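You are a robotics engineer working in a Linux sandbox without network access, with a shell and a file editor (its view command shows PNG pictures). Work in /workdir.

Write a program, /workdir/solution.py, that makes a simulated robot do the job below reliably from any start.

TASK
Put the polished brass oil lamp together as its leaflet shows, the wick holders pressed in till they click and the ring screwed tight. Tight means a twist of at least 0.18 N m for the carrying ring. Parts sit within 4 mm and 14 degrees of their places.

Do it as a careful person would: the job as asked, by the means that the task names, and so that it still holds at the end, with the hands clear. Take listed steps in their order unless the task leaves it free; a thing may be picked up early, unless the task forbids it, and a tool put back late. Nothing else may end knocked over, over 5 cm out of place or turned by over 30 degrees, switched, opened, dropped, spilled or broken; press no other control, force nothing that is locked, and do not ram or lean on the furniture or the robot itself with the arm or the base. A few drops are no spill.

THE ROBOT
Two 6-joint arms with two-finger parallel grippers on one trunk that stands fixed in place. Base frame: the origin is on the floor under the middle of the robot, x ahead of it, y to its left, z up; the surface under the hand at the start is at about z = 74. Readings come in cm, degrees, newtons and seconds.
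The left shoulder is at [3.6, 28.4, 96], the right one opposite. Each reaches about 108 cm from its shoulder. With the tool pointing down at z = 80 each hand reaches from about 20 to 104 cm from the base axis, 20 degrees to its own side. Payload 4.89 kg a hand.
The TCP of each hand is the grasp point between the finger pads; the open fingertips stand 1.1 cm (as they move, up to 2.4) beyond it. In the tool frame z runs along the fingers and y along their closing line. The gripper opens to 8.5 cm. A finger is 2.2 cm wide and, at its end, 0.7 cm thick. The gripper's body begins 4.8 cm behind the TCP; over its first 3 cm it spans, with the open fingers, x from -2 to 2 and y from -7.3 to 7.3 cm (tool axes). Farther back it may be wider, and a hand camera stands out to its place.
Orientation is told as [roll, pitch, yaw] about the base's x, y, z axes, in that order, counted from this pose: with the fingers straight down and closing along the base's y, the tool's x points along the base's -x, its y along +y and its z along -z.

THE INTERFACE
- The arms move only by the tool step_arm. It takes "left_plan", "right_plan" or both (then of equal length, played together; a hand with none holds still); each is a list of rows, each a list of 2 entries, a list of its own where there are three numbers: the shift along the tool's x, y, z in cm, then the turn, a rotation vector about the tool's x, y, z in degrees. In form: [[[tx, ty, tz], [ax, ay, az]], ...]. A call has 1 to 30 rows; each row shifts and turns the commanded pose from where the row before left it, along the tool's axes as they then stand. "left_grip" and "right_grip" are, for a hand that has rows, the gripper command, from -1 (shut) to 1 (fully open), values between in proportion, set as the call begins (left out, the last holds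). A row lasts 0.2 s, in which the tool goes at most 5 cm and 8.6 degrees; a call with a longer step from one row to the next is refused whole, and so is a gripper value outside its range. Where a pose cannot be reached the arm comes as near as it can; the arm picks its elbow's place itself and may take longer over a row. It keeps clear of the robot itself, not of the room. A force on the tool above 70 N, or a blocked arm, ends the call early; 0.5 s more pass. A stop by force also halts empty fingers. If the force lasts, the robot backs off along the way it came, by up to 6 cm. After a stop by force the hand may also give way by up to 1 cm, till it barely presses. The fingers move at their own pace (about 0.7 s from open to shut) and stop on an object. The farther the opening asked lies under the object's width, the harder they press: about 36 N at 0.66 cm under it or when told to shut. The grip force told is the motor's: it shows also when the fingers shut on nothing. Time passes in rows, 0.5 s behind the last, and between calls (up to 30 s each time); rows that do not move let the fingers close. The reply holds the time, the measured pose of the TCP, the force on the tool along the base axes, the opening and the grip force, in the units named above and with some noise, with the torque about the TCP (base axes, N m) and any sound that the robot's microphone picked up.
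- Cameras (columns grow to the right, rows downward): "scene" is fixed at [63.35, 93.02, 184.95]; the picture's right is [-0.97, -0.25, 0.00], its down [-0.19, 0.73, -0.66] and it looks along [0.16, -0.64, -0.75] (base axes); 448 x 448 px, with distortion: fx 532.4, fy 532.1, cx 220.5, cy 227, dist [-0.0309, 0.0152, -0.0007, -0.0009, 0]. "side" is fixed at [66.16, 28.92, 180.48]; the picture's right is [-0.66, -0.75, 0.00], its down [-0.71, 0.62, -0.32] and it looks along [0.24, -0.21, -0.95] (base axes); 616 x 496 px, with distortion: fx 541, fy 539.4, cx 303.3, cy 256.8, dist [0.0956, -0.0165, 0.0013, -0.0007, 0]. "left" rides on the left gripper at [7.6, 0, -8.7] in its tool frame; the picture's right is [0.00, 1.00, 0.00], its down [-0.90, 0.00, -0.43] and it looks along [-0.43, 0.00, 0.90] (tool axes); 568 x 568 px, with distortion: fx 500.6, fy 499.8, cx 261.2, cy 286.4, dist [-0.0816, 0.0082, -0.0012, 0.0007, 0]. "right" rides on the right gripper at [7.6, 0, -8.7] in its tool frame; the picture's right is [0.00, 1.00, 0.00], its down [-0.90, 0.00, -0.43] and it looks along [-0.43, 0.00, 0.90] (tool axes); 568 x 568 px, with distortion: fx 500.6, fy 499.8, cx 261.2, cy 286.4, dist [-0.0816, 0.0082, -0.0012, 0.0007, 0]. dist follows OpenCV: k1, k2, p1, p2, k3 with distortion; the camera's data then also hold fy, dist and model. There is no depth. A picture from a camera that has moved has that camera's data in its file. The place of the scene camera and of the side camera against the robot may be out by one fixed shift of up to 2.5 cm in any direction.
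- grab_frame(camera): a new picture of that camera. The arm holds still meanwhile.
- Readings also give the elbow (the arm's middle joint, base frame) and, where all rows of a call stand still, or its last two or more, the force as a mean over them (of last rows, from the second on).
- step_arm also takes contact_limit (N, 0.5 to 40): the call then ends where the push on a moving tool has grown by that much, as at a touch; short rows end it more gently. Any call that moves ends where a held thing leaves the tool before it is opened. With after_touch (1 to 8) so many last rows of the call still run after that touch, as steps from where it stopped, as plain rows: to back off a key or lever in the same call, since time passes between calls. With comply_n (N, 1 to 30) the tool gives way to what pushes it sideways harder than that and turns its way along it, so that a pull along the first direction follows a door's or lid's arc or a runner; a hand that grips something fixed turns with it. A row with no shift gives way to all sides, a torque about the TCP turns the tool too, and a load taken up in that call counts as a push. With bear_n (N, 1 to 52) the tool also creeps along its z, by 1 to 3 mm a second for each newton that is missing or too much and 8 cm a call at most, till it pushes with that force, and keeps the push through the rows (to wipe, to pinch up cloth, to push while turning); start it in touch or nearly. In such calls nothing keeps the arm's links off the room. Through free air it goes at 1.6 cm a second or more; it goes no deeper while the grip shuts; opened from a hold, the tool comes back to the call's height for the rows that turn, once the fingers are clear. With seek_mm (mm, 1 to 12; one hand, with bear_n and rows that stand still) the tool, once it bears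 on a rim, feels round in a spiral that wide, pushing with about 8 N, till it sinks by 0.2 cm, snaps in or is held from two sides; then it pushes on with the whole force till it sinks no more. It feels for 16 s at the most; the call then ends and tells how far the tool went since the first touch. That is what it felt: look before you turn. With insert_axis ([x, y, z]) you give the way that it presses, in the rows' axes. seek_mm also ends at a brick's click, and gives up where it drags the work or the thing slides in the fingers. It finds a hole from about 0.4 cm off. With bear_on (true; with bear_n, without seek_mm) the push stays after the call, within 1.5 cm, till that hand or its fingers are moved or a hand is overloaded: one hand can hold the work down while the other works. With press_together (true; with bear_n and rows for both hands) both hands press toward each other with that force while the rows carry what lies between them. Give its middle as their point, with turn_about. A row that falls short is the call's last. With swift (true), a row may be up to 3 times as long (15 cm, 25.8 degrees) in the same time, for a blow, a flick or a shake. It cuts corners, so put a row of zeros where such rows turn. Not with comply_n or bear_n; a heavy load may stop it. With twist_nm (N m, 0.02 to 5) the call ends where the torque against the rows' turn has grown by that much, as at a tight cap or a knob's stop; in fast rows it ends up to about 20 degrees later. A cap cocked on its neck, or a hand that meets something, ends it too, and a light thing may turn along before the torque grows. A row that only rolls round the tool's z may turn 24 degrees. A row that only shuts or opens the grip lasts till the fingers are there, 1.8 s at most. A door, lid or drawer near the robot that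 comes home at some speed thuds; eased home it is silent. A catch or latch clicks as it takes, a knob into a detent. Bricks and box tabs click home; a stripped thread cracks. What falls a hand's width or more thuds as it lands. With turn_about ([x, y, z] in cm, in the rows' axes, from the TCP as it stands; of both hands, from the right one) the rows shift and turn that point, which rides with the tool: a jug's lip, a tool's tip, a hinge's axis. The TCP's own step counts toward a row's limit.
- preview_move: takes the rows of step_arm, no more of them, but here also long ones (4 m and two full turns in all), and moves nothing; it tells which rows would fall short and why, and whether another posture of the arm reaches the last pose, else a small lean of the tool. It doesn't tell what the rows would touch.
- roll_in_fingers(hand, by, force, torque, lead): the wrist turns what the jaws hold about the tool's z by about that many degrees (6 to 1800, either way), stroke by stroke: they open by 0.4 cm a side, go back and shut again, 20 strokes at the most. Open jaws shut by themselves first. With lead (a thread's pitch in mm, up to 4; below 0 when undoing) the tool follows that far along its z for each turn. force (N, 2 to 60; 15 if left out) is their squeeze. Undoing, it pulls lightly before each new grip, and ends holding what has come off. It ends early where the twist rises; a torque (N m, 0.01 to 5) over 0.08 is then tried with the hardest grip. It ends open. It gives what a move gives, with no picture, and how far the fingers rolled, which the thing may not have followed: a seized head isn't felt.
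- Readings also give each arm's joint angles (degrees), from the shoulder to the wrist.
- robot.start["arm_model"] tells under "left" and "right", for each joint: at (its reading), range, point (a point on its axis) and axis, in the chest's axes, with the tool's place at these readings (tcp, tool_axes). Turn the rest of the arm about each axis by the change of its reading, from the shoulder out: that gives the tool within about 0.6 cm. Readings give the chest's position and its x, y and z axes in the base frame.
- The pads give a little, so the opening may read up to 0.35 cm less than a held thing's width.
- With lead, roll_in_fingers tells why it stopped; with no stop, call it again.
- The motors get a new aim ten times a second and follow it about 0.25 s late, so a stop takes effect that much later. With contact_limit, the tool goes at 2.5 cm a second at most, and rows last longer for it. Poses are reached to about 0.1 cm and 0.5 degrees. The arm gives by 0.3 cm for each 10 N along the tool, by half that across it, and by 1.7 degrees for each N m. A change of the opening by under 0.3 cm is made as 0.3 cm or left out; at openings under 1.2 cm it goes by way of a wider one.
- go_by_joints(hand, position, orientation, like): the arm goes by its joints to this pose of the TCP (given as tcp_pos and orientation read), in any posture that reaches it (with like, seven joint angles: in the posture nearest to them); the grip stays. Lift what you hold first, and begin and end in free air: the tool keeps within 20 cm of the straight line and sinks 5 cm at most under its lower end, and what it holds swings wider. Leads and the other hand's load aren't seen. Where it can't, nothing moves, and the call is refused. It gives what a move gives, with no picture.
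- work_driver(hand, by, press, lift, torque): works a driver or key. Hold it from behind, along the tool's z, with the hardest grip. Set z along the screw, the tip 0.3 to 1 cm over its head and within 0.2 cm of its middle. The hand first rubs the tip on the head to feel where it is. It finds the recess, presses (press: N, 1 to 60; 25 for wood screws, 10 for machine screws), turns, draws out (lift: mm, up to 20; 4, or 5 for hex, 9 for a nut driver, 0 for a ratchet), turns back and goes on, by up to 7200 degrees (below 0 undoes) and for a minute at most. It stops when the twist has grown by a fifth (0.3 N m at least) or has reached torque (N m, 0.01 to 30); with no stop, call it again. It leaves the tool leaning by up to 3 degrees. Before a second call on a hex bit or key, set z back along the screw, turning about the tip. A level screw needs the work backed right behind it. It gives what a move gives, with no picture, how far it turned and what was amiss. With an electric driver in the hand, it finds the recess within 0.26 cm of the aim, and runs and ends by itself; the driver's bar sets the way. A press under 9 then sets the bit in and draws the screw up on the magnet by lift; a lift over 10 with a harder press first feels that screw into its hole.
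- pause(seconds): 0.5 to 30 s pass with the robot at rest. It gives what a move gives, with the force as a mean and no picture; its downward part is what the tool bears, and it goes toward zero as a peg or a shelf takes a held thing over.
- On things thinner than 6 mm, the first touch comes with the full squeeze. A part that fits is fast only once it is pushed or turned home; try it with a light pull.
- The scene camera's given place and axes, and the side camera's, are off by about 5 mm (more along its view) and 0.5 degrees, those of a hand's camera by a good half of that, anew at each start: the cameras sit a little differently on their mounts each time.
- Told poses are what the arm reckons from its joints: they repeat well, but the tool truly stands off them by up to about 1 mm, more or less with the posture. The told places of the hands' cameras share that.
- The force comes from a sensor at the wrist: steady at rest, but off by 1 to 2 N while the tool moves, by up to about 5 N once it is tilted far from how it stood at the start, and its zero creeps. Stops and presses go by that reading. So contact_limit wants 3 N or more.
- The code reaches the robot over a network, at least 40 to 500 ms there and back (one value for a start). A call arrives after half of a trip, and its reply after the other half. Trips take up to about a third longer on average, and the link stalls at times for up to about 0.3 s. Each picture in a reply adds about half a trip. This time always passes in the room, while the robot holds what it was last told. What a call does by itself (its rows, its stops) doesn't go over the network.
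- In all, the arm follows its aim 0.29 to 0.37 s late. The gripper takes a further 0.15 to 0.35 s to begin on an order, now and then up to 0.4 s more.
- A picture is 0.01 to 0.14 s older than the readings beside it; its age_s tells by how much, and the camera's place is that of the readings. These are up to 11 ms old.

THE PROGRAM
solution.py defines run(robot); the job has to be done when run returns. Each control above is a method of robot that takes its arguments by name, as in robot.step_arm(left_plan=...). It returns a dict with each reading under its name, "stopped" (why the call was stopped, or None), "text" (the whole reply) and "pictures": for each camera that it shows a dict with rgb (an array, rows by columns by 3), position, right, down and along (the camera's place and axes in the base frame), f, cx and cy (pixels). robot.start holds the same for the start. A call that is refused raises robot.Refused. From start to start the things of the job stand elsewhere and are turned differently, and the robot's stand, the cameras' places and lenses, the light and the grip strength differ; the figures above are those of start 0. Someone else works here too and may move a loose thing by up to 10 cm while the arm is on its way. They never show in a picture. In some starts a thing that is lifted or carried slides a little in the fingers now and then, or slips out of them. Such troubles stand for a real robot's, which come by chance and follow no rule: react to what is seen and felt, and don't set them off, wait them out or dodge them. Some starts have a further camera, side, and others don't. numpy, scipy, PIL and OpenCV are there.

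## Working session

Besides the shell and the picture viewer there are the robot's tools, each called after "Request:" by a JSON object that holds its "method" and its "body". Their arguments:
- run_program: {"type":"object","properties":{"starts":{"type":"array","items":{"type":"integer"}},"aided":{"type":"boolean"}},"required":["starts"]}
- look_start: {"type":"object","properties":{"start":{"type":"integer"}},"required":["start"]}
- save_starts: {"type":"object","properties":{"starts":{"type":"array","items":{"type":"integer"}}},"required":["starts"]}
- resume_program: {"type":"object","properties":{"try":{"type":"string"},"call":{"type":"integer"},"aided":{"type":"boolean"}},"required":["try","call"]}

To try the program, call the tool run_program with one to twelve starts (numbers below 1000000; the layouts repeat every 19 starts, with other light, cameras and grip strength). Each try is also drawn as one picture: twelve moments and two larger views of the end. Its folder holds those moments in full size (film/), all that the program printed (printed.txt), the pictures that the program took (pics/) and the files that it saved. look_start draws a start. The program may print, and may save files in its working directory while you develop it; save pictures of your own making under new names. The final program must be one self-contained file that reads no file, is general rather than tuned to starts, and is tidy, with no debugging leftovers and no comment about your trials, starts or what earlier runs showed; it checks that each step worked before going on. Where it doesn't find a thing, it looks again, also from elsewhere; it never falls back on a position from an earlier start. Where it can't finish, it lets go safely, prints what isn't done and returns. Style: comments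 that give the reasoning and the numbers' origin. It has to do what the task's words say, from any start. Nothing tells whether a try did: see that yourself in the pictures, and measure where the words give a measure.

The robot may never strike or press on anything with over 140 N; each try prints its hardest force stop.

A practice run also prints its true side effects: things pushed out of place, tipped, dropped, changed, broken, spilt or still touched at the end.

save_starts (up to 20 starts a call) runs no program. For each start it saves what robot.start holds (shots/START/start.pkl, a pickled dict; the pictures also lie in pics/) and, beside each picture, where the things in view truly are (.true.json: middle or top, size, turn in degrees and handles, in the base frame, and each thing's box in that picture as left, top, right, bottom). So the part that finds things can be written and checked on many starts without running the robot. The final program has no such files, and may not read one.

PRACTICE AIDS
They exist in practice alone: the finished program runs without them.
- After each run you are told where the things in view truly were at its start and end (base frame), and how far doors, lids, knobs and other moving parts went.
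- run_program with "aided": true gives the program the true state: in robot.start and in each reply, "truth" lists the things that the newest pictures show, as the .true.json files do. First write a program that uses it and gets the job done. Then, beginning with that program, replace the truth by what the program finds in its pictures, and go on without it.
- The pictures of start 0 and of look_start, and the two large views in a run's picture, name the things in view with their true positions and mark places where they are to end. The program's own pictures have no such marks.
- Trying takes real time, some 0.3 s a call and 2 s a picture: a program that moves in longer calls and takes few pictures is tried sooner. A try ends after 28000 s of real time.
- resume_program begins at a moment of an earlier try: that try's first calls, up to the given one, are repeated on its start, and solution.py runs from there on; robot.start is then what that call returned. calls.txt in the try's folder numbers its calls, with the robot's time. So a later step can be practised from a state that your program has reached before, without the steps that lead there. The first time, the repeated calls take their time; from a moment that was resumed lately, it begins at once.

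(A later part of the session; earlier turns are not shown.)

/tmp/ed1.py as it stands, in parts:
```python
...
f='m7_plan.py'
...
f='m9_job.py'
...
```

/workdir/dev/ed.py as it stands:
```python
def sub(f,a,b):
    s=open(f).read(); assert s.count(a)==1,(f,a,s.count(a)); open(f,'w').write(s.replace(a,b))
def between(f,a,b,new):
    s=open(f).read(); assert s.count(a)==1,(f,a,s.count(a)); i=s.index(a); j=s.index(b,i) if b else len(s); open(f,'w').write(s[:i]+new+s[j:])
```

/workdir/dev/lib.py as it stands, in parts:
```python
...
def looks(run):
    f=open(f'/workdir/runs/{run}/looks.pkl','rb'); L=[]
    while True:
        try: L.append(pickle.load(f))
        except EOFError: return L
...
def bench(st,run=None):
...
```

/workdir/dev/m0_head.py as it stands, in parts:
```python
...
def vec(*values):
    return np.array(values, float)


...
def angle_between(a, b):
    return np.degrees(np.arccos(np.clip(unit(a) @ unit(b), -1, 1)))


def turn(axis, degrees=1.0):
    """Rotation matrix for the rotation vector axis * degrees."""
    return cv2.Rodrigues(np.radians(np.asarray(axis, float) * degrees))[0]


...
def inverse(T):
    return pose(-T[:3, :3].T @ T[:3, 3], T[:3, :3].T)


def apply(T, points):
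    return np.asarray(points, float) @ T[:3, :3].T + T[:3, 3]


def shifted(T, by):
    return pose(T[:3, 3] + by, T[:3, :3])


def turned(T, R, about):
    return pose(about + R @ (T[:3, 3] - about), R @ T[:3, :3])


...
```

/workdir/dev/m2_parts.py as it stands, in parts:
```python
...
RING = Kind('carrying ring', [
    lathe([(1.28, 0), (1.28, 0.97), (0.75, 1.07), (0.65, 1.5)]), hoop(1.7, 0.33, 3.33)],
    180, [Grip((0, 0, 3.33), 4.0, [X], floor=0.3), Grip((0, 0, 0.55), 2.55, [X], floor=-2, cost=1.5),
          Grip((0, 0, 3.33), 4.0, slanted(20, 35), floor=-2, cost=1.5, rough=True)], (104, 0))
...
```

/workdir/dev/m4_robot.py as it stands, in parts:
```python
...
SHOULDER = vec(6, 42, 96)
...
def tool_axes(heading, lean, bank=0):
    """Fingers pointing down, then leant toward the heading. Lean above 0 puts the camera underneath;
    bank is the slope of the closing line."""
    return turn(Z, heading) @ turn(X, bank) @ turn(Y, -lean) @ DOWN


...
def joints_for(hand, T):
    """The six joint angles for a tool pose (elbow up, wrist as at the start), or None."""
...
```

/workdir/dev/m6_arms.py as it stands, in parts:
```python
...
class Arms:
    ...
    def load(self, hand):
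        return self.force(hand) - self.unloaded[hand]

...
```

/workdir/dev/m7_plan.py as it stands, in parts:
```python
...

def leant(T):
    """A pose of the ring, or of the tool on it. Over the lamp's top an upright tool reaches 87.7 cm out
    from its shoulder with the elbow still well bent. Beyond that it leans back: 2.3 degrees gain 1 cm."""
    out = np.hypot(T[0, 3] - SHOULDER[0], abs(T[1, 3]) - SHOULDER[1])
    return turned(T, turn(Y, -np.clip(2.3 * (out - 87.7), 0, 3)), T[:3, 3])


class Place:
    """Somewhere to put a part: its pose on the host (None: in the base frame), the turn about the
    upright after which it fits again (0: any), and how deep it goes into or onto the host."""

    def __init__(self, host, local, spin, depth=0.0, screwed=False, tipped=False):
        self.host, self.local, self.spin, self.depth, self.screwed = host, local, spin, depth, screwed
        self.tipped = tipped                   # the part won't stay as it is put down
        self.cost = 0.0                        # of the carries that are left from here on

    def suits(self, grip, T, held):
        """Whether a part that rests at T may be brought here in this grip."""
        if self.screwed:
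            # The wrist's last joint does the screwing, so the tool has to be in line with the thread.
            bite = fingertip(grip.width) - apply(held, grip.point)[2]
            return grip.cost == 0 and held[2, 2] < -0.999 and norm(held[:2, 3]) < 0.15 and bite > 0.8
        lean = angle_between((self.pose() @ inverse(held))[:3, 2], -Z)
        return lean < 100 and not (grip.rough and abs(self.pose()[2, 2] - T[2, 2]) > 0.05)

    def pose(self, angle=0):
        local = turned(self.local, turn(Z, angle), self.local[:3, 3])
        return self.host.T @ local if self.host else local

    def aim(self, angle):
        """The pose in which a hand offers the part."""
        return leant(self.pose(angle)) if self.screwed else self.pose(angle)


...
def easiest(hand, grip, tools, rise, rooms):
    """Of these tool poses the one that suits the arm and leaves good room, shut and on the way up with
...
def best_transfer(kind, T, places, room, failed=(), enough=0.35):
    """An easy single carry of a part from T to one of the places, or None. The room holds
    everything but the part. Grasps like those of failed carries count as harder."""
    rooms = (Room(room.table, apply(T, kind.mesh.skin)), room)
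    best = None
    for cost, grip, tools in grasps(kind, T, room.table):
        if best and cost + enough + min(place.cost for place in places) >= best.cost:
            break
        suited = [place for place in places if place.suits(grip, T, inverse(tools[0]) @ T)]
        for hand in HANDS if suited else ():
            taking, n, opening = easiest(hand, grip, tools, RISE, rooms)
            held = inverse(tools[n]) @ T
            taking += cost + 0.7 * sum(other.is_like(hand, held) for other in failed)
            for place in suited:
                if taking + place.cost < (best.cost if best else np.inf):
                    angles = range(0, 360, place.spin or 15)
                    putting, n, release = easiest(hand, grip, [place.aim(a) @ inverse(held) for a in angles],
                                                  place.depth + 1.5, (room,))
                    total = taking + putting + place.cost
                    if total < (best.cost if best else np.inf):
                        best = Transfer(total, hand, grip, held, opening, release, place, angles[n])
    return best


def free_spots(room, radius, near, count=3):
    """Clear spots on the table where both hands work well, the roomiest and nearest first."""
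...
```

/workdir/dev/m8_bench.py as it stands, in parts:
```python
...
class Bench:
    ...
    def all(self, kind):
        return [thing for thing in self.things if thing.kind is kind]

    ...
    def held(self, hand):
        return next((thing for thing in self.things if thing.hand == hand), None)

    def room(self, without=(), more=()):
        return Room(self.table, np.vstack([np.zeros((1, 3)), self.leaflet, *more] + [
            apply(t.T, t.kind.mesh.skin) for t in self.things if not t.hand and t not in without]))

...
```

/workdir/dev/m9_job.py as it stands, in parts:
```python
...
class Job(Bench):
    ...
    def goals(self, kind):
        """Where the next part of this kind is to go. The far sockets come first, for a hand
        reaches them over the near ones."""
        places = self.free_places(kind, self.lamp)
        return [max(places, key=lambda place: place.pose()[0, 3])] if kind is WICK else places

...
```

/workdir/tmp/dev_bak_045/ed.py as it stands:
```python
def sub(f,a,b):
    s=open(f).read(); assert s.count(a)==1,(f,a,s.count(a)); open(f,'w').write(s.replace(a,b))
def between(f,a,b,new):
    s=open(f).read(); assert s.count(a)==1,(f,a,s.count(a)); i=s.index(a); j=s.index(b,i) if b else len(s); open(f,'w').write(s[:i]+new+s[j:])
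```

Request:
{"method": "run_program", "body": {"starts": [247,258,261,265,266,277,280,284], "aided": true}}

```text
start 247: the program ran to its end; ended at 1106 s after 486 calls; force stops 0; side effects: none; picture: runs/047_start247/film.png
truly, at the start (base frame, cm): baluster middle [75.8, 8.1, 76.3], turned -89.0 degrees; drip pan middle [87.3, 26.9, 74.9], turned 92.0 degrees; shade bracket middle [88.2, 45.2, 74.7], turned 58.0 degrees; oil font middle [92.2, -17.6, 75.8], turned -51.0 degrees; font lid middle [77.5, 40.2, 76.1], turned 122.0 degrees; lamp shade middle [90.0, -29.2, 78.6], turned -90.0 degrees; lamp shade middle [90.0, -34.8, 78.6], turned -90.0 degrees; wick holder middle [75.7, 19.2, 74.7], turned 57.0 degrees; wick holder middle [79.1, -34.2, 74.7], turned 119.0 degrees; wick holder middle [74.7, 1.5, 74.7], turned -101.0 degrees; wick holder middle [87.9, -6.0, 74.7], turned 154.0 degrees; carrying ring middle [78.0, -24.2, 74.9], turned 113.0 degrees; lamp foot middle [86.0, 5.0, 83.5], turned -90.0 degrees
truly, at the end (base frame, cm): baluster middle [86.1, 4.9, 78.9], turned -95.0 degrees; drip pan middle [85.9, 4.9, 82.1], turned 70.0 degrees; shade bracket middle [86.0, 4.8, 83.7], turned -96.0 degrees; oil font middle [86.0, 4.8, 86.2], turned -97.0 degrees; font lid middle [85.9, 4.9, 90.1], turned 86.0 degrees; lamp shade middle [86.8, 12.3, 87.4], turned -96.0 degrees; lamp shade middle [85.2, -2.7, 87.4], turned -96.0 degrees; wick holder middle [90.4, 8.3, 88.6], turned 129.0 degrees; wick holder middle [89.5, 0.4, 88.6], turned -142.0 degrees; wick holder middle [82.5, 9.3, 88.6], turned 158.0 degrees; wick holder middle [81.6, 1.3, 88.5], turned -136.0 degrees; carrying ring middle [86.0, 4.9, 94.9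], turned 45.0 degrees
479 all on, t = 1087.5

start 258: the program ran to its end; ended at 1120 s after 494 calls; force stops 0; side effects: none; picture: runs/047_start258/film.png
truly, at the start (base frame, cm): baluster middle [72.8, 15.0, 76.3], turned 10.0 degrees; drip pan middle [93.2, 22.4, 74.9], turned 54.0 degrees; shade bracket middle [98.0, 45.6, 74.7], turned -166.0 degrees; oil font middle [86.2, -16.6, 75.8], turned 104.0 degrees; font lid middle [73.6, 29.0, 76.1], turned -77.0 degrees; lamp shade middle [90.0, -29.2, 78.6], turned -90.0 degrees; lamp shade middle [90.0, -34.8, 78.6], turned -90.0 degrees; wick holder middle [72.7, -7.6, 74.7], turned 158.0 degrees; wick holder middle [100.1, 0.2, 74.7], turned -60.0 degrees; wick holder middle [66.1, -26.3, 74.7], turned -105.0 degrees; wick holder middle [65.6, -18.6, 74.7], turned 68.0 degrees; carrying ring middle [73.6, 0.1, 74.9], turned -52.0 degrees
truly, at the end (base frame, cm): baluster middle [85.9, 4.9, 78.9], turned 9.0 degrees; drip pan middle [85.9, 5.0, 82.1], turned 39.0 degrees; shade bracket middle [85.9, 4.9, 83.7], turned 95.0 degrees; oil font middle [85.9, 4.9, 86.2], turned 95.0 degrees; font lid middle [85.9, 5.0, 90.1], turned -105.0 degrees; lamp shade middle [85.4, 12.5, 87.4], turned -85.0 degrees; lamp shade middle [86.5, -2.7, 87.4], turned -85.0 degrees; wick holder middle [81.6, 8.6, 88.5], turned -162.0 degrees; wick holder middle [89.6, 9.2, 88.6], turned 148.0 degrees; wick holder middle [82.3, 0.6, 88.6], turned 170.0 degrees; wick holder middle [90.2, 1.3, 88.6], turned -132.0 degrees; carrying ring middle [86.0, 5.0, 94.9], turned 55.0 degrees
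487 all on, t = 1100.8

start 261: the program ran to its end; ended at 1137 s after 548 calls; force stops 0; side effects: none; picture: runs/047_start261/film.png
truly, at the start (base frame, cm): baluster middle [68.1, 36.8, 76.3], turned -157.0 degrees; drip pan middle [95.2, 23.7, 74.9], turned -155.0 degrees; shade bracket middle [110.1, 38.8, 74.7], turned -168.0 degrees; oil font middle [91.1, -16.0, 75.8], turned 150.0 degrees; font lid middle [76.1, 35.6, 76.1], turned 119.0 degrees; lamp shade middle [90.0, -29.2, 78.6], turned -90.0 degrees; lamp shade middle [90.0, -34.8, 78.6], turned -90.0 degrees; wick holder middle [75.2, -2.5, 74.7], turned -77.0 degrees; wick holder middle [96.0, -28.1, 74.7], turned -140.0 degrees; wick holder middle [79.2, -19.5, 74.7], turned 176.0 degrees; wick holder middle [108.9, -35.2, 74.7], turned -146.0 degrees; carrying ring middle [71.3, 5.8, 74.9], turned 52.0 degrees; lamp foot middle [86.0, 5.0, 83.5], turned -90.0 degrees
truly, at the end (base frame, cm): baluster middle [85.9, 4.9, 78.9], turned 180.0 degrees; drip pan middle [85.8, 4.9, 82.1], turned -172.0 degrees; shade bracket middle [85.8, 4.9, 83.7], turned 83.0 degrees; oil font middle [85.8, 4.9, 86.2], turned 172.0 degrees; font lid middle [85.9, 4.9, 90.1], turned 98.0 degrees; lamp shade middle [86.8, 12.5, 87.4], turned -97.0 degrees; lamp shade middle [84.8, -2.6, 87.4], turned -97.0 degrees; wick holder middle [90.3, 8.3, 88.5], turned 132.0 degrees; wick holder middle [82.4, 9.4, 88.5], turned 179.0 degrees; wick holder middle [89.3, 0.4, 88.5], turned -141.0 degrees; wick holder middle [81.3, 1.4, 88.5], turned -155.0 degrees; carrying ring middle [85.8, 5.0, 94.9], turned 40.0 degrees
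96 shade bracket: stopped in row 10 (left hand): the held thing left the tool; the commanded pose is now the measured one
461 wick holder: it is not where it was
541 all on, t = 1119.3

start 265: the program ran to its end; ended at 1038 s after 479 calls; force stops 0; side effects: none; picture: runs/047_start265/film.png
truly, at the start (base frame, cm): baluster middle [77.2, 21.7, 76.3], turned 152.0 degrees; drip pan middle [90.5, 23.8, 74.9], turned -56.0 degrees; shade bracket middle [83.8, 45.9, 74.7], turned -67.0 degrees; oil font middle [95.2, -14.8, 75.8], turned 67.0 degrees; font lid middle [69.0, 30.8, 76.1], turned -67.0 degrees; lamp shade middle [90.0, -29.2, 78.6], turned -90.0 degrees; lamp shade middle [90.0, -34.8, 78.6], turned -90.0 degrees; wick holder middle [76.1, -0.2, 74.7], turned 38.0 degrees; wick holder middle [68.6, 8.8, 74.7], turned -64.0 degrees; wick holder middle [64.9, -17.7, 74.7], turned 104.0 degrees; wick holder middle [84.1, -31.7, 74.7], turned 156.0 degrees; carrying ring middle [82.2, -23.9, 74.9], turned -77.0 degrees; lamp foot middle [86.0, 5.0, 83.5], turned -90.0 degrees
truly, at the end (base frame, cm): baluster middle [86.0, 4.9, 78.9], turned 135.0 degrees; drip pan middle [86.0, 4.9, 82.1], turned -74.0 degrees; shade bracket middle [85.9, 5.0, 83.7], turned 88.0 degrees; oil font middle [85.9, 4.9, 86.2], turned 88.0 degrees; font lid middle [85.9, 5.0, 90.1], turned -84.0 degrees; lamp shade middle [86.2, 12.6, 87.4], turned -92.0 degrees; lamp shade middle [85.7, -2.6, 87.4], turned -92.0 degrees; wick holder middle [81.8, 1.1, 88.5], turned -176.0 degrees; wick holder middle [90.1, 8.8, 88.6], turned 133.0 degrees; wick holder middle [89.8, 0.8, 88.6], turned -138.0 degrees; wick holder middle [82.1,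 9.1, 88.5], turned -153.0 degrees; carrying ring middle [86.0, 5.0, 94.9], turned 49.0 degrees
472 all on, t = 1019.7

start 266: the program ran to its end; ended at 1323 s after 527 calls; force stops 0; side effects: none; picture: runs/047_start266/film.png
truly, at the start (base frame, cm): baluster middle [75.8, 8.1, 76.3], turned -89.0 degrees; drip pan middle [87.3, 26.9, 74.9], turned 92.0 degrees; shade bracket middle [88.2, 45.2, 74.7], turned 58.0 degrees; oil font middle [92.2, -17.6, 75.8], turned -51.0 degrees; font lid middle [77.5, 40.2, 76.1], turned 122.0 degrees; lamp shade middle [90.0, -29.2, 78.6], turned -90.0 degrees; lamp shade middle [90.0, -34.8, 78.6], turned -90.0 degrees; wick holder middle [75.7, 19.2, 74.7], turned 57.0 degrees; wick holder middle [79.1, -34.2, 74.7], turned 119.0 degrees; wick holder middle [74.7, 1.5, 74.7], turned -101.0 degrees; wick holder middle [87.9, -6.0, 74.7], turned 154.0 degrees; carrying ring middle [78.0, -24.2, 74.9], turned 113.0 degrees; lamp foot middle [86.0, 5.0, 83.5], turned -90.0 degrees
truly, at the end (base frame, cm): baluster middle [85.8, 5.0, 78.9], turned -91.0 degrees; drip pan middle [85.9, 4.8, 82.1], turned 76.0 degrees; shade bracket middle [85.8, 4.8, 83.7], turned -92.0 degrees; oil font middle [85.9, 4.8, 86.2], turned -92.0 degrees; font lid middle [85.8, 4.8, 90.1], turned 91.0 degrees; lamp shade middle [85.6, -2.8, 87.4], turned -92.0 degrees; lamp shade middle [86.1, 12.4, 87.4], turned -92.0 degrees; wick holder middle [90.0, 8.7, 88.6], turned 131.0 degrees; wick holder middle [89.7, 0.7, 88.6], turned -145.0 degrees; wick holder middle [82.0, 9.0, 88.6], turned 159.0 degrees; wick holder middle [81.7, 1.0, 88.5], turned -128.0 degrees; carrying ring middle [85.9, 4.9, 94.9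], turned 50.0 degrees
342 wick holder: stopped in row 5 (right hand): the held thing left the tool; the commanded pose is now the measured one
472 lamp shade: stopped in row 5 (right hand): the held thing left the tool; the commanded pose is now the measured one
520 all on, t = 1298.6

start 277: the program ran to its end; ended at 1130 s after 502 calls; force stops 0; side effects: none; picture: runs/047_start277/film.png
truly, at the start (base frame, cm): baluster middle [72.8, 15.0, 76.3], turned 10.0 degrees; drip pan middle [93.2, 22.4, 74.9], turned 54.0 degrees; shade bracket middle [98.0, 45.6, 74.7], turned -166.0 degrees; oil font middle [86.2, -16.6, 75.8], turned 104.0 degrees; font lid middle [73.6, 29.0, 76.1], turned -77.0 degrees; lamp shade middle [90.0, -29.2, 78.6], turned -90.0 degrees; lamp shade middle [90.0, -34.8, 78.6], turned -90.0 degrees; wick holder middle [72.7, -7.6, 74.7], turned 158.0 degrees; wick holder middle [100.1, 0.2, 74.7], turned -60.0 degrees; wick holder middle [66.1, -26.3, 74.7], turned -105.0 degrees; wick holder middle [65.6, -18.6, 74.7], turned 68.0 degrees; carrying ring middle [73.6, 0.1, 74.9], turned -52.0 degrees; lamp foot middle [86.0, 5.0, 83.5], turned -90.0 degrees
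truly, at the end (base frame, cm): baluster middle [86.1, 5.0, 78.9], turned 9.0 degrees; drip pan middle [86.0, 4.9, 82.1], turned 41.0 degrees; shade bracket middle [85.9, 4.9, 83.7], turned 89.0 degrees; oil font middle [86.0, 4.9, 86.2], turned 89.0 degrees; font lid middle [86.0, 4.9, 90.1], turned -93.0 degrees; lamp shade middle [86.0, 12.5, 87.4], turned -90.0 degrees; lamp shade middle [85.9, -2.7, 87.4], turned -91.0 degrees; wick holder middle [81.9, 1.0, 88.6], turned -167.0 degrees; wick holder middle [90.0, 8.9, 88.6], turned 141.0 degrees; wick holder middle [82.0, 9.0, 88.6], turned -157.0 degrees; wick holder middle [89.9, 0.9, 88.6], turned -137.0 degrees; carrying ring middle [86.0, 5.0, 94.9], turned 55.0 degrees
371 wick holder: it is not where it was
495 all on, t = 1110.7

start 280: the program ran to its end; ended at 1110 s after 508 calls; force stops 0; side effects: none; picture: runs/047_start280/film.png
truly, at the start (base frame, cm): baluster middle [68.1, 36.8, 76.3], turned -157.0 degrees; drip pan middle [95.2, 23.7, 74.9], turned -155.0 degrees; shade bracket middle [110.1, 38.8, 74.7], turned -168.0 degrees; oil font middle [91.1, -16.0, 75.8], turned 150.0 degrees; font lid middle [76.1, 35.6, 76.1], turned 119.0 degrees; lamp shade middle [90.0, -29.2, 78.6], turned -90.0 degrees; lamp shade middle [90.0, -34.8, 78.6], turned -90.0 degrees; wick holder middle [75.2, -2.5, 74.7], turned -77.0 degrees; wick holder middle [96.0, -28.1, 74.7], turned -140.0 degrees; wick holder middle [79.2, -19.5, 74.7], turned 176.0 degrees; wick holder middle [108.9, -35.2, 74.7], turned -146.0 degrees; carrying ring middle [71.3, 5.8, 74.9], turned 52.0 degrees; lamp foot middle [86.0, 5.0, 83.5], turned -90.0 degrees
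truly, at the end (base frame, cm): baluster middle [86.0, 4.8, 78.9], turned -176.0 degrees; drip pan middle [85.9, 4.8, 82.1], turned -171.0 degrees; shade bracket middle [85.9, 4.9, 83.7], turned 88.0 degrees; oil font middle [86.0, 4.9, 86.2], turned 178.0 degrees; font lid middle [86.0, 4.8, 90.1], turned 89.0 degrees; lamp shade middle [86.2, 12.5, 87.4], turned -92.0 degrees; lamp shade middle [85.6, -2.7, 87.4], turned -92.0 degrees; wick holder middle [90.2, 8.7, 88.6], turned 132.0 degrees; wick holder middle [81.8, 1.0, 88.6], turned -128.0 degrees; wick holder middle [89.8, 0.7, 88.6], turned -127.0 degrees; wick holder middle [82.2, 9.0, 88.6], turned 154.0 degrees; carrying ring middle [86.0, 5.0, 94.9], turned 53.0 degrees
501 all on, t = 1091.4

start 284: the program ran to its end; ended at 1136 s after 486 calls; force stops 0; side effects: none; picture: runs/047_start284/film.png
truly, at the start (base frame, cm): baluster middle [77.2, 21.7, 76.3], turned 153.0 degrees; drip pan middle [90.5, 23.8, 74.9], turned -56.0 degrees; shade bracket middle [83.8, 46.0, 74.7], turned -67.0 degrees; oil font middle [95.2, -14.8, 75.8], turned 67.0 degrees; font lid middle [69.0, 30.9, 76.1], turned -67.0 degrees; lamp shade middle [90.0, -29.2, 78.6], turned -90.0 degrees; lamp shade middle [90.0, -34.8, 78.6], turned -90.0 degrees; wick holder middle [76.1, -0.1, 74.7], turned 38.0 degrees; wick holder middle [68.6, 8.8, 74.7], turned -64.0 degrees; wick holder middle [64.9, -17.6, 74.7], turned 104.0 degrees; wick holder middle [84.1, -31.7, 74.7], turned 156.0 degrees; carrying ring middle [82.2, -23.8, 74.9], turned -77.0 degrees; lamp foot middle [86.0, 5.0, 83.5], turned -90.0 degrees
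truly, at the end (base frame, cm): baluster middle [86.1, 4.9, 78.9], turned 136.0 degrees; drip pan middle [86.0, 5.0, 82.1], turned -74.0 degrees; shade bracket middle [86.0, 5.0, 83.7], turned 88.0 degrees; oil font middle [86.1, 5.0, 86.2], turned -2.0 degrees; font lid middle [86.0, 5.0, 90.1], turned -84.0 degrees; lamp shade middle [86.3, 12.6, 87.4], turned -92.0 degrees; lamp shade middle [85.8, -2.6, 87.4], turned -92.0 degrees; wick holder middle [81.9, 1.1, 88.5], turned -177.0 degrees; wick holder middle [90.2, 8.8, 88.6], turned 131.0 degrees; wick holder middle [89.9, 0.8, 88.6], turned -140.0 degrees; wick holder middle [82.2, 9.1, 88.5], turned -159.0 degrees; carrying ring middle [86.1, 5.1, 94.9], turned 49.0 degrees
110 oil font: it is not where it was
479 all on, t = 1115.3
```

```bash
cd /workdir/dev; for r in 047_start247 047_start258 047_start261 047_start277 044_start239; do echo $r; grep "#   turn \|#   twist\|find_lamp" ../runs/$r/log.txt | cut -c1-150 | head -32; done
```

```text
047_start247
#   find_lamp False 0.79 0.51 [0.72 0.46] [ 0.01 -0.03  0.  ] [-0.    0.   -0.26]
#   turn None 0.03 [ 1.4 -1.8  3.1] [-0.23, 0.61, 0.05] -99.9 0.68
#   turn None 0.0 [-1.9  4.9  2.4] [-0.17, 0.65, 0.04] -99.9 0.68
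#   turn None -0.15 [0.6 2.1 3.5] [-0.1, 0.6, 0.04] -100.1 0.68
#   turn None -0.01 [ 5.1 -0.6  4.5] [-0.08, 0.56, 0.05] -100.2 0.68
#   turn None -0.11 [3.8 1.7 4.2] [-0.18, 0.75, 0.05] -100.5 0.68
#   turn None -0.12 [ 3.8 -1.1  2.9] [-0.09, 0.73, 0.03] -100.2 0.68
#   turn None -0.12 [ 3.3 -0.6  2. ] [-0.19, 0.57, 0.03] -100.2 0.68
#   turn None -0.1 [ 3.7 -0.7  3.9] [-0.18, 0.7, 0.03] -100.0 0.68
#   turn None -0.16 [-1.5  2.2  2.1] [-0.31, 0.79, 0.02] -100.1 0.68
#   turn None -0.04 [-1.7  3.7  3.8] [-0.35, 0.5, 0.04] -100.3 0.64
#   turn None -0.14 [0.1 4.4 3.3] [-0.25, 0.7, 0.03] -100.4 0.68
#   turn stopped in row 24 (left hand): the torque grew by the amount -0.19 [ 2.2 -0.3  1.5] [-0.03, 0.07, -0.13] -93.5 0.68
#   twist 0.17 -95.4 0.68 
#   twist 0.16 -98.4 0.68 
#   twist 0.19 -101.4 0.68 
#   twist 0.19 -104.3 0.68 
#   twist 0.21 -107.2 0.68 
#   twist 0.27 -110.3 0.68 
#   twist 0.26 -113.0 0.68 
#   twist 0.21 -116.4 0.68 
#   twist 0.33 -119.1 0.68 
#   find_lamp False 0.35 0.05 [0.89 0.81] [-0.01 -0.13  0.  ] [-0.   -0.   -5.32]
047_start258
#   find_lamp False 0.62 0.21 [0.96 0.96] [ 0.04 -0.01  0.  ] [-0.   -0.    6.67]
#   turn None -0.01 [ 1.  -1.9  3.9] [-0.14, 0.36, 0.02] -100.1 0.71
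#   turn None -0.24 [-2.2  0.2  2.4] [-0.06, 0.27, 0.02] -100.2 0.67
#   turn None -0.05 [ 1.7 -1.9  3. ] [-0.06, 0.37, 0.01] -100.3 0.67
#   turn None -0.14 [ 0.4 -2.3  2.6] [-0.11, 0.28, 0.02] -100.2 0.67
#   turn None -0.22 [-2.2  0.   3. ] [-0.02, 0.32, 0.02] -100.1 0.67
#   turn None -0.06 [ 4.3 -2.7  3.5] [-0.21, 0.51, 0.02] -100.3 0.67
#   turn None -0.19 [-5.9  0.7  1.8] [-0.06, 0.44, 0.03] -100.1 0.67
#   turn None -0.09 [ 0.3 -1.3  2.8] [-0.21, 0.51, 0.02] -100.2 0.67
#   turn None -0.08 [4.5 0.  3.5] [-0.14, 0.48, 0.02] -100.1 0.67
#   turn None -0.2 [ 3.8 -3.   3.6] [-0.2, 0.52, 0.03] -100.2 0.67
#   turn None -0.15 [-3.   2.6  2.3] [-0.18, 0.52, 0.02] -99.7 0.67
#   turn stopped in row 22 (left hand): the torque grew by the amount -0.12 [ 2.6 -0.8  1.2] [0.04, 0.16, -0.1] -74.2 0.63
#   twist 0.09 -76.5 0.63 
#   twist 0.12 -79.4 0.63 
#   twist 0.12 -82.2 0.63 
#   twist 0.14 -85.4 0.63 
#   twist 0.15 -88.5 0.63 
#   twist 0.17 -91.5 0.63 
#   twist 0.19 -94.5 0.63 
#   twist 0.2 -97.1 0.63 
#   twist 0.21 -100.5 0.63 
#   twist 0.24 -103.2 0.63 
#   twist 0.29 -106.1 0.67 
#   twist 0.32 -109.1 0.67 
#   find_lamp False 0.54 0.22 [0.87 0.83] [ 0.04 -0.03  0.  ] [-0.   -0.   -1.49]
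047_start261
#   turn None -0.03 [-6.  -4.6  2.1] [-0.19, 0.41, 0.02] -100.0 0.67
#   turn None -0.18 [1.9 0.1 2.8] [-0.14, 0.52, 0.01] -100.6 0.67
#   turn None -0.06 [ 0.5 -0.8  2.3] [-0.25, 0.3, 0.02] -100.3 0.67
#   turn None -0.04 [-4.8  1.5  3.5] [-0.15, 0.28, 0.02] -100.2 0.67
#   turn None -0.1 [2.2 2.8 3.2] [-0.14, 0.45, 0.03] -100.0 0.67
#   turn None -0.22 [-0.8  4.5  2.7] [-0.14, 0.33, 0.02] -100.2 0.67
#   turn None -0.19 [2.8 2.2 4.2] [-0.19, 0.46, 0.02] -100.2 0.67
#   turn None -0.2 [4.2 0.3 4.1] [-0.3, 0.44, 0.02] -100.2 0.67
#   turn None -0.22 [ 4.8 -0.4  4.5] [-0.34, 0.52, 0.01] -100.1 0.67
#   turn None -0.14 [ 4.9 -0.6  4.2] [-0.2, 0.49, 0.02] -100.6 0.67
#   turn None -0.27 [ 1.6 -1.1  3.9] [-0.26, 0.43, 0.01] -100.6 0.67
#   turn stopped in row 22 (left hand): the torque grew by the amount -0.23 [ 2.4 -1.6  0.3] [0.04, 0.13, -0.1] -80.8 0.64
#   twist 0.06 -83.5 0.64 heard: thud
#   twist 0.1 -86.6 0.64 heard: thud
#   twist 0.06 -89.2 0.64 heard: thud
#   twist 0.08 -92.4 0.64 heard: thud
#   twist 0.13 -95.4 0.64 heard: thud
#   twist 0.12 -98.1 0.64 heard: thud
#   twist 0.12 -101.3 0.64 heard: thud
#   twist 0.14 -104.2 0.64 heard: thud
#   twist 0.17 -107.1 0.64 heard: thud
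#   twist 0.22 -110.1 0.64 heard: thud
#   twist 0.22 -113.3 0.64 heard: thud
#   twist 0.19 -116.2 0.67 heard: thud
#   twist 0.23 -119.0 0.67 heard: thud
#   twist 0.33 -122.0 0.67 heard: thud
#   twist 0.3 -124.9 0.67 heard: thud
#   find_lamp False 0.16 0.03 [0.9  0.83] [-0.17 -0.19  0.  ] [-0.    0.   -5.94]
#   find_lamp False 0.82 0.37 [0.83 0.37] [-0.  0.  0.] [-0.  0.  0.]
#   find_lamp False 0.78 0.48 [0.78 0.44] [-0.01 -0.    0.  ] [-0. -0. -0.]
047_start277
#   turn None -0.01 [ 5.5 -2.7  2.8] [-0.23, 0.35, 0.06] -100.3 0.66
#   turn None -0.22 [ 3.6 -1.4  2.7] [-0.22, 0.24, 0.04] -100.2 0.66
#   turn None -0.1 [ 0.5 -1.6  0.6] [-0.31, 0.3, 0.05] -100.0 0.66
#   turn None 0.01 [ 3.6 -3.2  3. ] [-0.4, 0.59, 0.05] -100.2 0.66
#   turn None -0.14 [ 1.8 -1.5  2. ] [-0.33, 0.44, 0.05] -100.2 0.66
#   turn None -0.02 [-0.1 -0.5  3.4] [-0.43, 0.56, 0.06] -100.2 0.66
#   turn None -0.04 [ 3.3 -1.2  3.3] [-0.17, 0.59, 0.06] -100.2 0.66
#   turn None -0.17 [-4.4  1.2  3.8] [-0.41, 0.56, 0.06] -100.5 0.66
#   turn None -0.11 [4.9 0.3 4.4] [-0.22, 0.56, 0.05] -100.4 0.66
#   turn None -0.15 [ 2.4 -3.5  2.8] [-0.39, 0.47, 0.06] -100.5 0.66
#   turn None -0.15 [-2.8  3.8  2.4] [-0.36, 0.42, 0.06] -99.8 0.62
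#   turn stopped in row 25 (left hand): the torque grew by the amount -0.11 [ 1.4 -0.5  1.3] [-0.02, 0.11, -0.11] -92.5 0.62
#   twist 0.21 -94.7 0.62 
#   twist 0.19 -97.7 0.62 
#   twist 0.22 -100.7 0.62 
#   twist 0.25 -103.6 0.62 
#   twist 0.25 -106.4 0.62 
#   twist 0.3 -109.6 0.62 
044_start239
#   find_lamp False 0.75 0.53 [0.75 0.53] [0. 0. 0.] [-0.   -0.    0.01]
#   find_lamp False 0.61 0.1 [0.72 0.21] [-0.02 -0.02  0.  ] [-0.    0.    3.97]
#   find_lamp False 0.77 0.28 [0.77 0.28] [ 0. -0.  0.] [0. 0. 0.]
#   turn None -0.04 [ 0.7 -2.6  3.1] [0.14, -0.07, 0.03] -99.9 0.68
#   turn None -0.04 [ 3.  -1.9  2.5] [-0.05, 0.22, 0.02] -100.1 0.68
#   turn None -0.16 [-2.3 -1.6  2.6] [0.05, 0.0, 0.01] -100.3 0.68
#   turn None -0.07 [ 0.6 -3.   5. ] [-0.05, 0.17, 0.01] -100.1 0.68
#   turn None -0.15 [ 0.6 -2.7  3. ] [-0.07, 0.25, 0.03] -100.4 0.68
#   turn None -0.2 [-0.1 -2.7  2.8] [-0.04, 0.14, 0.01] -100.0 0.68
#   turn None -0.18 [ 3.8 -2.4  2.9] [-0.01, 0.25, 0.0] -100.2 0.68
#   turn None -0.19 [ 1.3 -2.3  4.4] [-0.15, 0.28, 0.03] -99.9 0.68
#   turn None -0.21 [ 0.5 -2.7  4.5] [-0.04, 0.25, 0.02] -100.0 0.68
#   turn None -0.24 [ 0.7 -1.   2.7] [-0.01, 0.15, 0.04] -99.8 0.65
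#   turn None -0.09 [-0.9 -0.1  1.9] [-0.05, -0.05, 0.03] -100.3 0.65
#   turn stopped in row 23 (left hand): the torque grew by the amount -0.05 [ 1.2 -0.6 -0.1] [0.12, -0.07, -0.12] -85.5 0.65
#   twist 0.13 -88.2 0.65 
#   twist 0.14 -91.3 0.65 
#   twist 0.16 -94.1 0.65 
#   twist 0.14 -97.1 0.65 
#   twist 0.18 -100.0 0.65 
#   twist 0.19 -103.0 0.65 
#   twist 0.27 -106.0 0.68 
#   twist 0.24 -108.8 0.68 
#   twist 0.3 -111.9 0.68 
#   find_lamp False 0.44 0.11 [0.74 0.33] [ 0.06 -0.08  0.  ] [-0.   -0.   -0.43]
#   find_lamp False 0.61 0.54 [0.71 0.67] [-0.12  0.14  0.  ] [-0.   -0.   -1.18]
```

```bash
cd /workdir/dev; cat > t_track.py <<'E'
from lib import *
for run in sys.argv[1:]:
    last=None; out=[]
    for l in looks(run):
        tr=l['truth'] or []
        tr=tr['things'] if isinstance(tr,dict) else tr
        for q in tr:
            if q['name']=='shade bracket' and q['centre'][2]>83 and q['centre'][2]<84:
                s=(tuple(q['centre'][:2]),q['yaw'])
                if s!=last: out.append(f"{l['call']}:{s[0][0]},{s[0][1]},{s[1]:.0f}")
                last=s
    print(run,[f.split('_')[-1][:-4] for f in sorted(glob.glob(f'/workdir/runs/{run}/state_*'),key=lambda f:int(f.split('_')[-1][:-4]))]); print('   ',*out)
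E
python3 t_track.py 047_start247 047_start258 047_start261 047_start266 047_start277 044_start239 046_start257
```

```text
047_start247 ['38', '80', '99', '118', '141', '164', '289', '323', '362', '401', '441', '461', '479']
    118:86.0,4.9,-91 289:86.0,4.8,-96
047_start258 ['38', '80', '105', '127', '153', '177', '294', '336', '372', '410', '450', '469', '487']
    127:86.0,5.0,96 294:85.9,4.9,95
047_start261 ['38', '64', '86', '129', '152', '174', '305', '341', '380', '440', '503', '524', '541']
    129:86.0,5.0,88 305:85.8,4.9,82 503:85.8,4.9,83
047_start266 ['38', '84', '103', '125', '150', '173', '300', '334', '388', '425', '465', '502', '520']
    125:86.0,4.9,-91 300:85.8,4.8,-92
047_start277 ['38', '81', '105', '126', '151', '176', '289', '331', '368', '415', '451', '474', '495']
    126:86.0,5.0,90 151:86.0,4.9,90 289:85.9,4.9,89
044_start239 ['38', '81', '101', '121', '147', '175', '285', '325', '363', '407', '448', '467', '485']
    121:86.0,5.0,87 285:86.0,4.9,86
046_start257 ['38', '106', '127', '171', '196', '234', '355', '395', '432', '474', '528', '550', '572']
    171:86.0,14.9,-86 355:86.0,14.9,-87
```

```bash
cd /workdir/dev; cat > /tmp/p.py <<'E'
from ed import *
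between('m7_plan.py','def leant(T):','class Place:','''def leant(T):
    """A pose of the ring, or of the tool on it. Over the lamp's top an upright tool reaches 88.3 cm out from
    its shoulder. Only beyond that does it lean back, 2.3 degrees for each cm, for a leaning tool rocks the lamp."""
    out = np.hypot(T[0, 3] - SHOULDER[0], abs(T[1, 3]) - SHOULDER[1])
    return turned(T, turn(Y, -np.clip(2.3 * (out - 88.3), 0, 3)), T[:3, 3])


''')
sub('m7_plan.py','''                    putting, n, release = easiest(hand, grip, [place.aim(a) @ inverse(held) for a in angles],
                                                  place.depth + 1.5, (room,))''','''                    putting, n, release = easiest(hand, grip, [place.aim(a) @ inverse(held) for a in angles],
                                                  place.depth + (0.7 if place.screwed else 1.5), (room,))''')
E
PYTHONPATH=. python3 /tmp/p.py
cat > t_ring.py <<'E'
from lib import *
run,n=sys.argv[1:3]
for dz in (0,0.15):
  for d in (-1,-.3,0,.1,.2,.3,.6,.9,1.2):
    st=pickle.load(open(f'/workdir/runs/{run}/state_{n}.pkl','rb')); b=bench(st,run)
    for t in b.lamp: t.T=shifted(t.T,d*vec(.9,-.42,0)+dz*Z)
    ring=b.all(RING)[0]; room=b.room([ring]); place=b.goals(RING)[0]
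    T=pose(free_spots(room,RING.mesh.radius,ring.middle)[0])@RING.rests[1]
    p=best_transfer(RING,T,[place],room)
    tool=leant(pose(apply(place.pose(),4.7*Z),tool_axes(0,0))); q=joints_for('left',tool)
    print(dz,d,tool[:3,3],p and (p.hand,round(p.cost,2),p.held[2,3].round(2),joints_for(p.hand,shifted(place.aim(p.angle),1.6*Z)@inverse(p.held))),angle_between(tool[:3,2],-Z).round(2),q is not None and q[2].round(1))
E
python3 t_ring.py 046_start258 181
```

```text
0 -1 [85.17  5.32 96.84] ('left', np.float64(0.9), np.float64(3.07), array([16.01, 61.62, 21.28, 82.7 , 89.93,  0.93])) 0.0 21.8
0 -0.3 [85.8   5.02 96.84] ('left', np.float64(1.21), np.float64(3.07), array([16.08, 64.6 , 15.38, 79.78, 89.93,  1.01])) 0.0 16.1
0 0 [86.07  4.9  96.84] ('left', np.float64(1.46), np.float64(3.07), array([16.11, 66.28, 12.  , 78.09, 89.93,  1.04])) 0.0 12.9
0 0.1 [86.16  4.86 96.84] ('left', np.float64(1.54), np.float64(3.07), array([16.13, 66.74, 11.1 , 77.71, 89.95,  1.05])) 0.1 12.3
0 0.2 [86.25  4.81 96.84] ('left', np.float64(1.53), np.float64(3.07), array([16.16, 66.69, 11.26, 78.04, 90.01,  1.08])) 0.33 12.3
0 0.3 [86.34  4.77 96.84] ('left', np.float64(1.51), np.float64(3.07), array([16.19, 66.64, 11.42, 78.36, 90.07,  1.11])) 0.56 12.3
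0 0.6 [86.61  4.65 96.84] ('left', np.float64(1.48), np.float64(3.07), array([16.28, 66.5 , 11.88, 79.34, 90.27,  1.2 ])) 1.24 12.3
0 0.9 [86.88  4.52 96.84] ('left', np.float64(1.45), np.float64(3.07), array([16.37, 66.37, 12.31, 80.31, 90.46,  1.29])) 1.93 12.3
0 1.2 [87.15  4.39 96.84] ('left', np.float64(1.41), np.float64(3.07), array([16.45, 66.26, 12.72, 81.26, 90.66,  1.37])) 2.61 12.3
0.15 -1 [85.17  5.32 96.99] ('left', np.float64(0.91), np.float64(3.07), array([16.01, 61.69, 20.92, 82.41, 89.93,  0.93])) 0.0 21.5
0.15 -0.3 [85.8   5.02 96.99] ('left', np.float64(1.24), np.float64(3.07), array([16.08, 64.74, 14.89, 79.42, 89.93,  1.01])) 0.0 15.7
0.15 0 [86.07  4.9  96.99] ('left', np.float64(1.51), np.float64(3.07), array([16.11, 66.49, 11.36, 77.66, 89.93,  1.04])) 0.0 12.3
0.15 0.1 [86.16  4.86 96.99] ('left', np.float64(1.59), np.float64(3.07), array([16.13, 66.97, 10.41, 77.25, 89.95,  1.05])) 0.1 11.6
0.15 0.2 [86.25  4.81 96.99] ('left', np.float64(1.58), np.float64(3.07), array([16.16, 66.91, 10.58, 77.58, 90.01,  1.08])) 0.33 11.6
0.15 0.3 [86.34  4.77 96.99] ('left', np.float64(1.57), np.float64(3.07), array([16.19, 66.86, 10.75, 77.91, 90.07,  1.11])) 0.56 11.6
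0.15 0.6 [86.61  4.65 96.99] ('left', np.float64(1.53), np.float64(3.07), array([16.28, 66.71, 11.24, 78.91, 90.27,  1.2 ])) 1.24 11.7
0.15 0.9 [86.88  4.52 96.99] ('left', np.float64(1.49), np.float64(3.07), array([16.37, 66.57, 11.7 , 79.89, 90.46,  1.29])) 1.93 11.7
0.15 1.2 [87.15  4.39 96.99] ('left', np.float64(1.46), np.float64(3.07), array([16.45, 66.45, 12.13, 80.85, 90.66,  1.37])) 2.61 11.7
```

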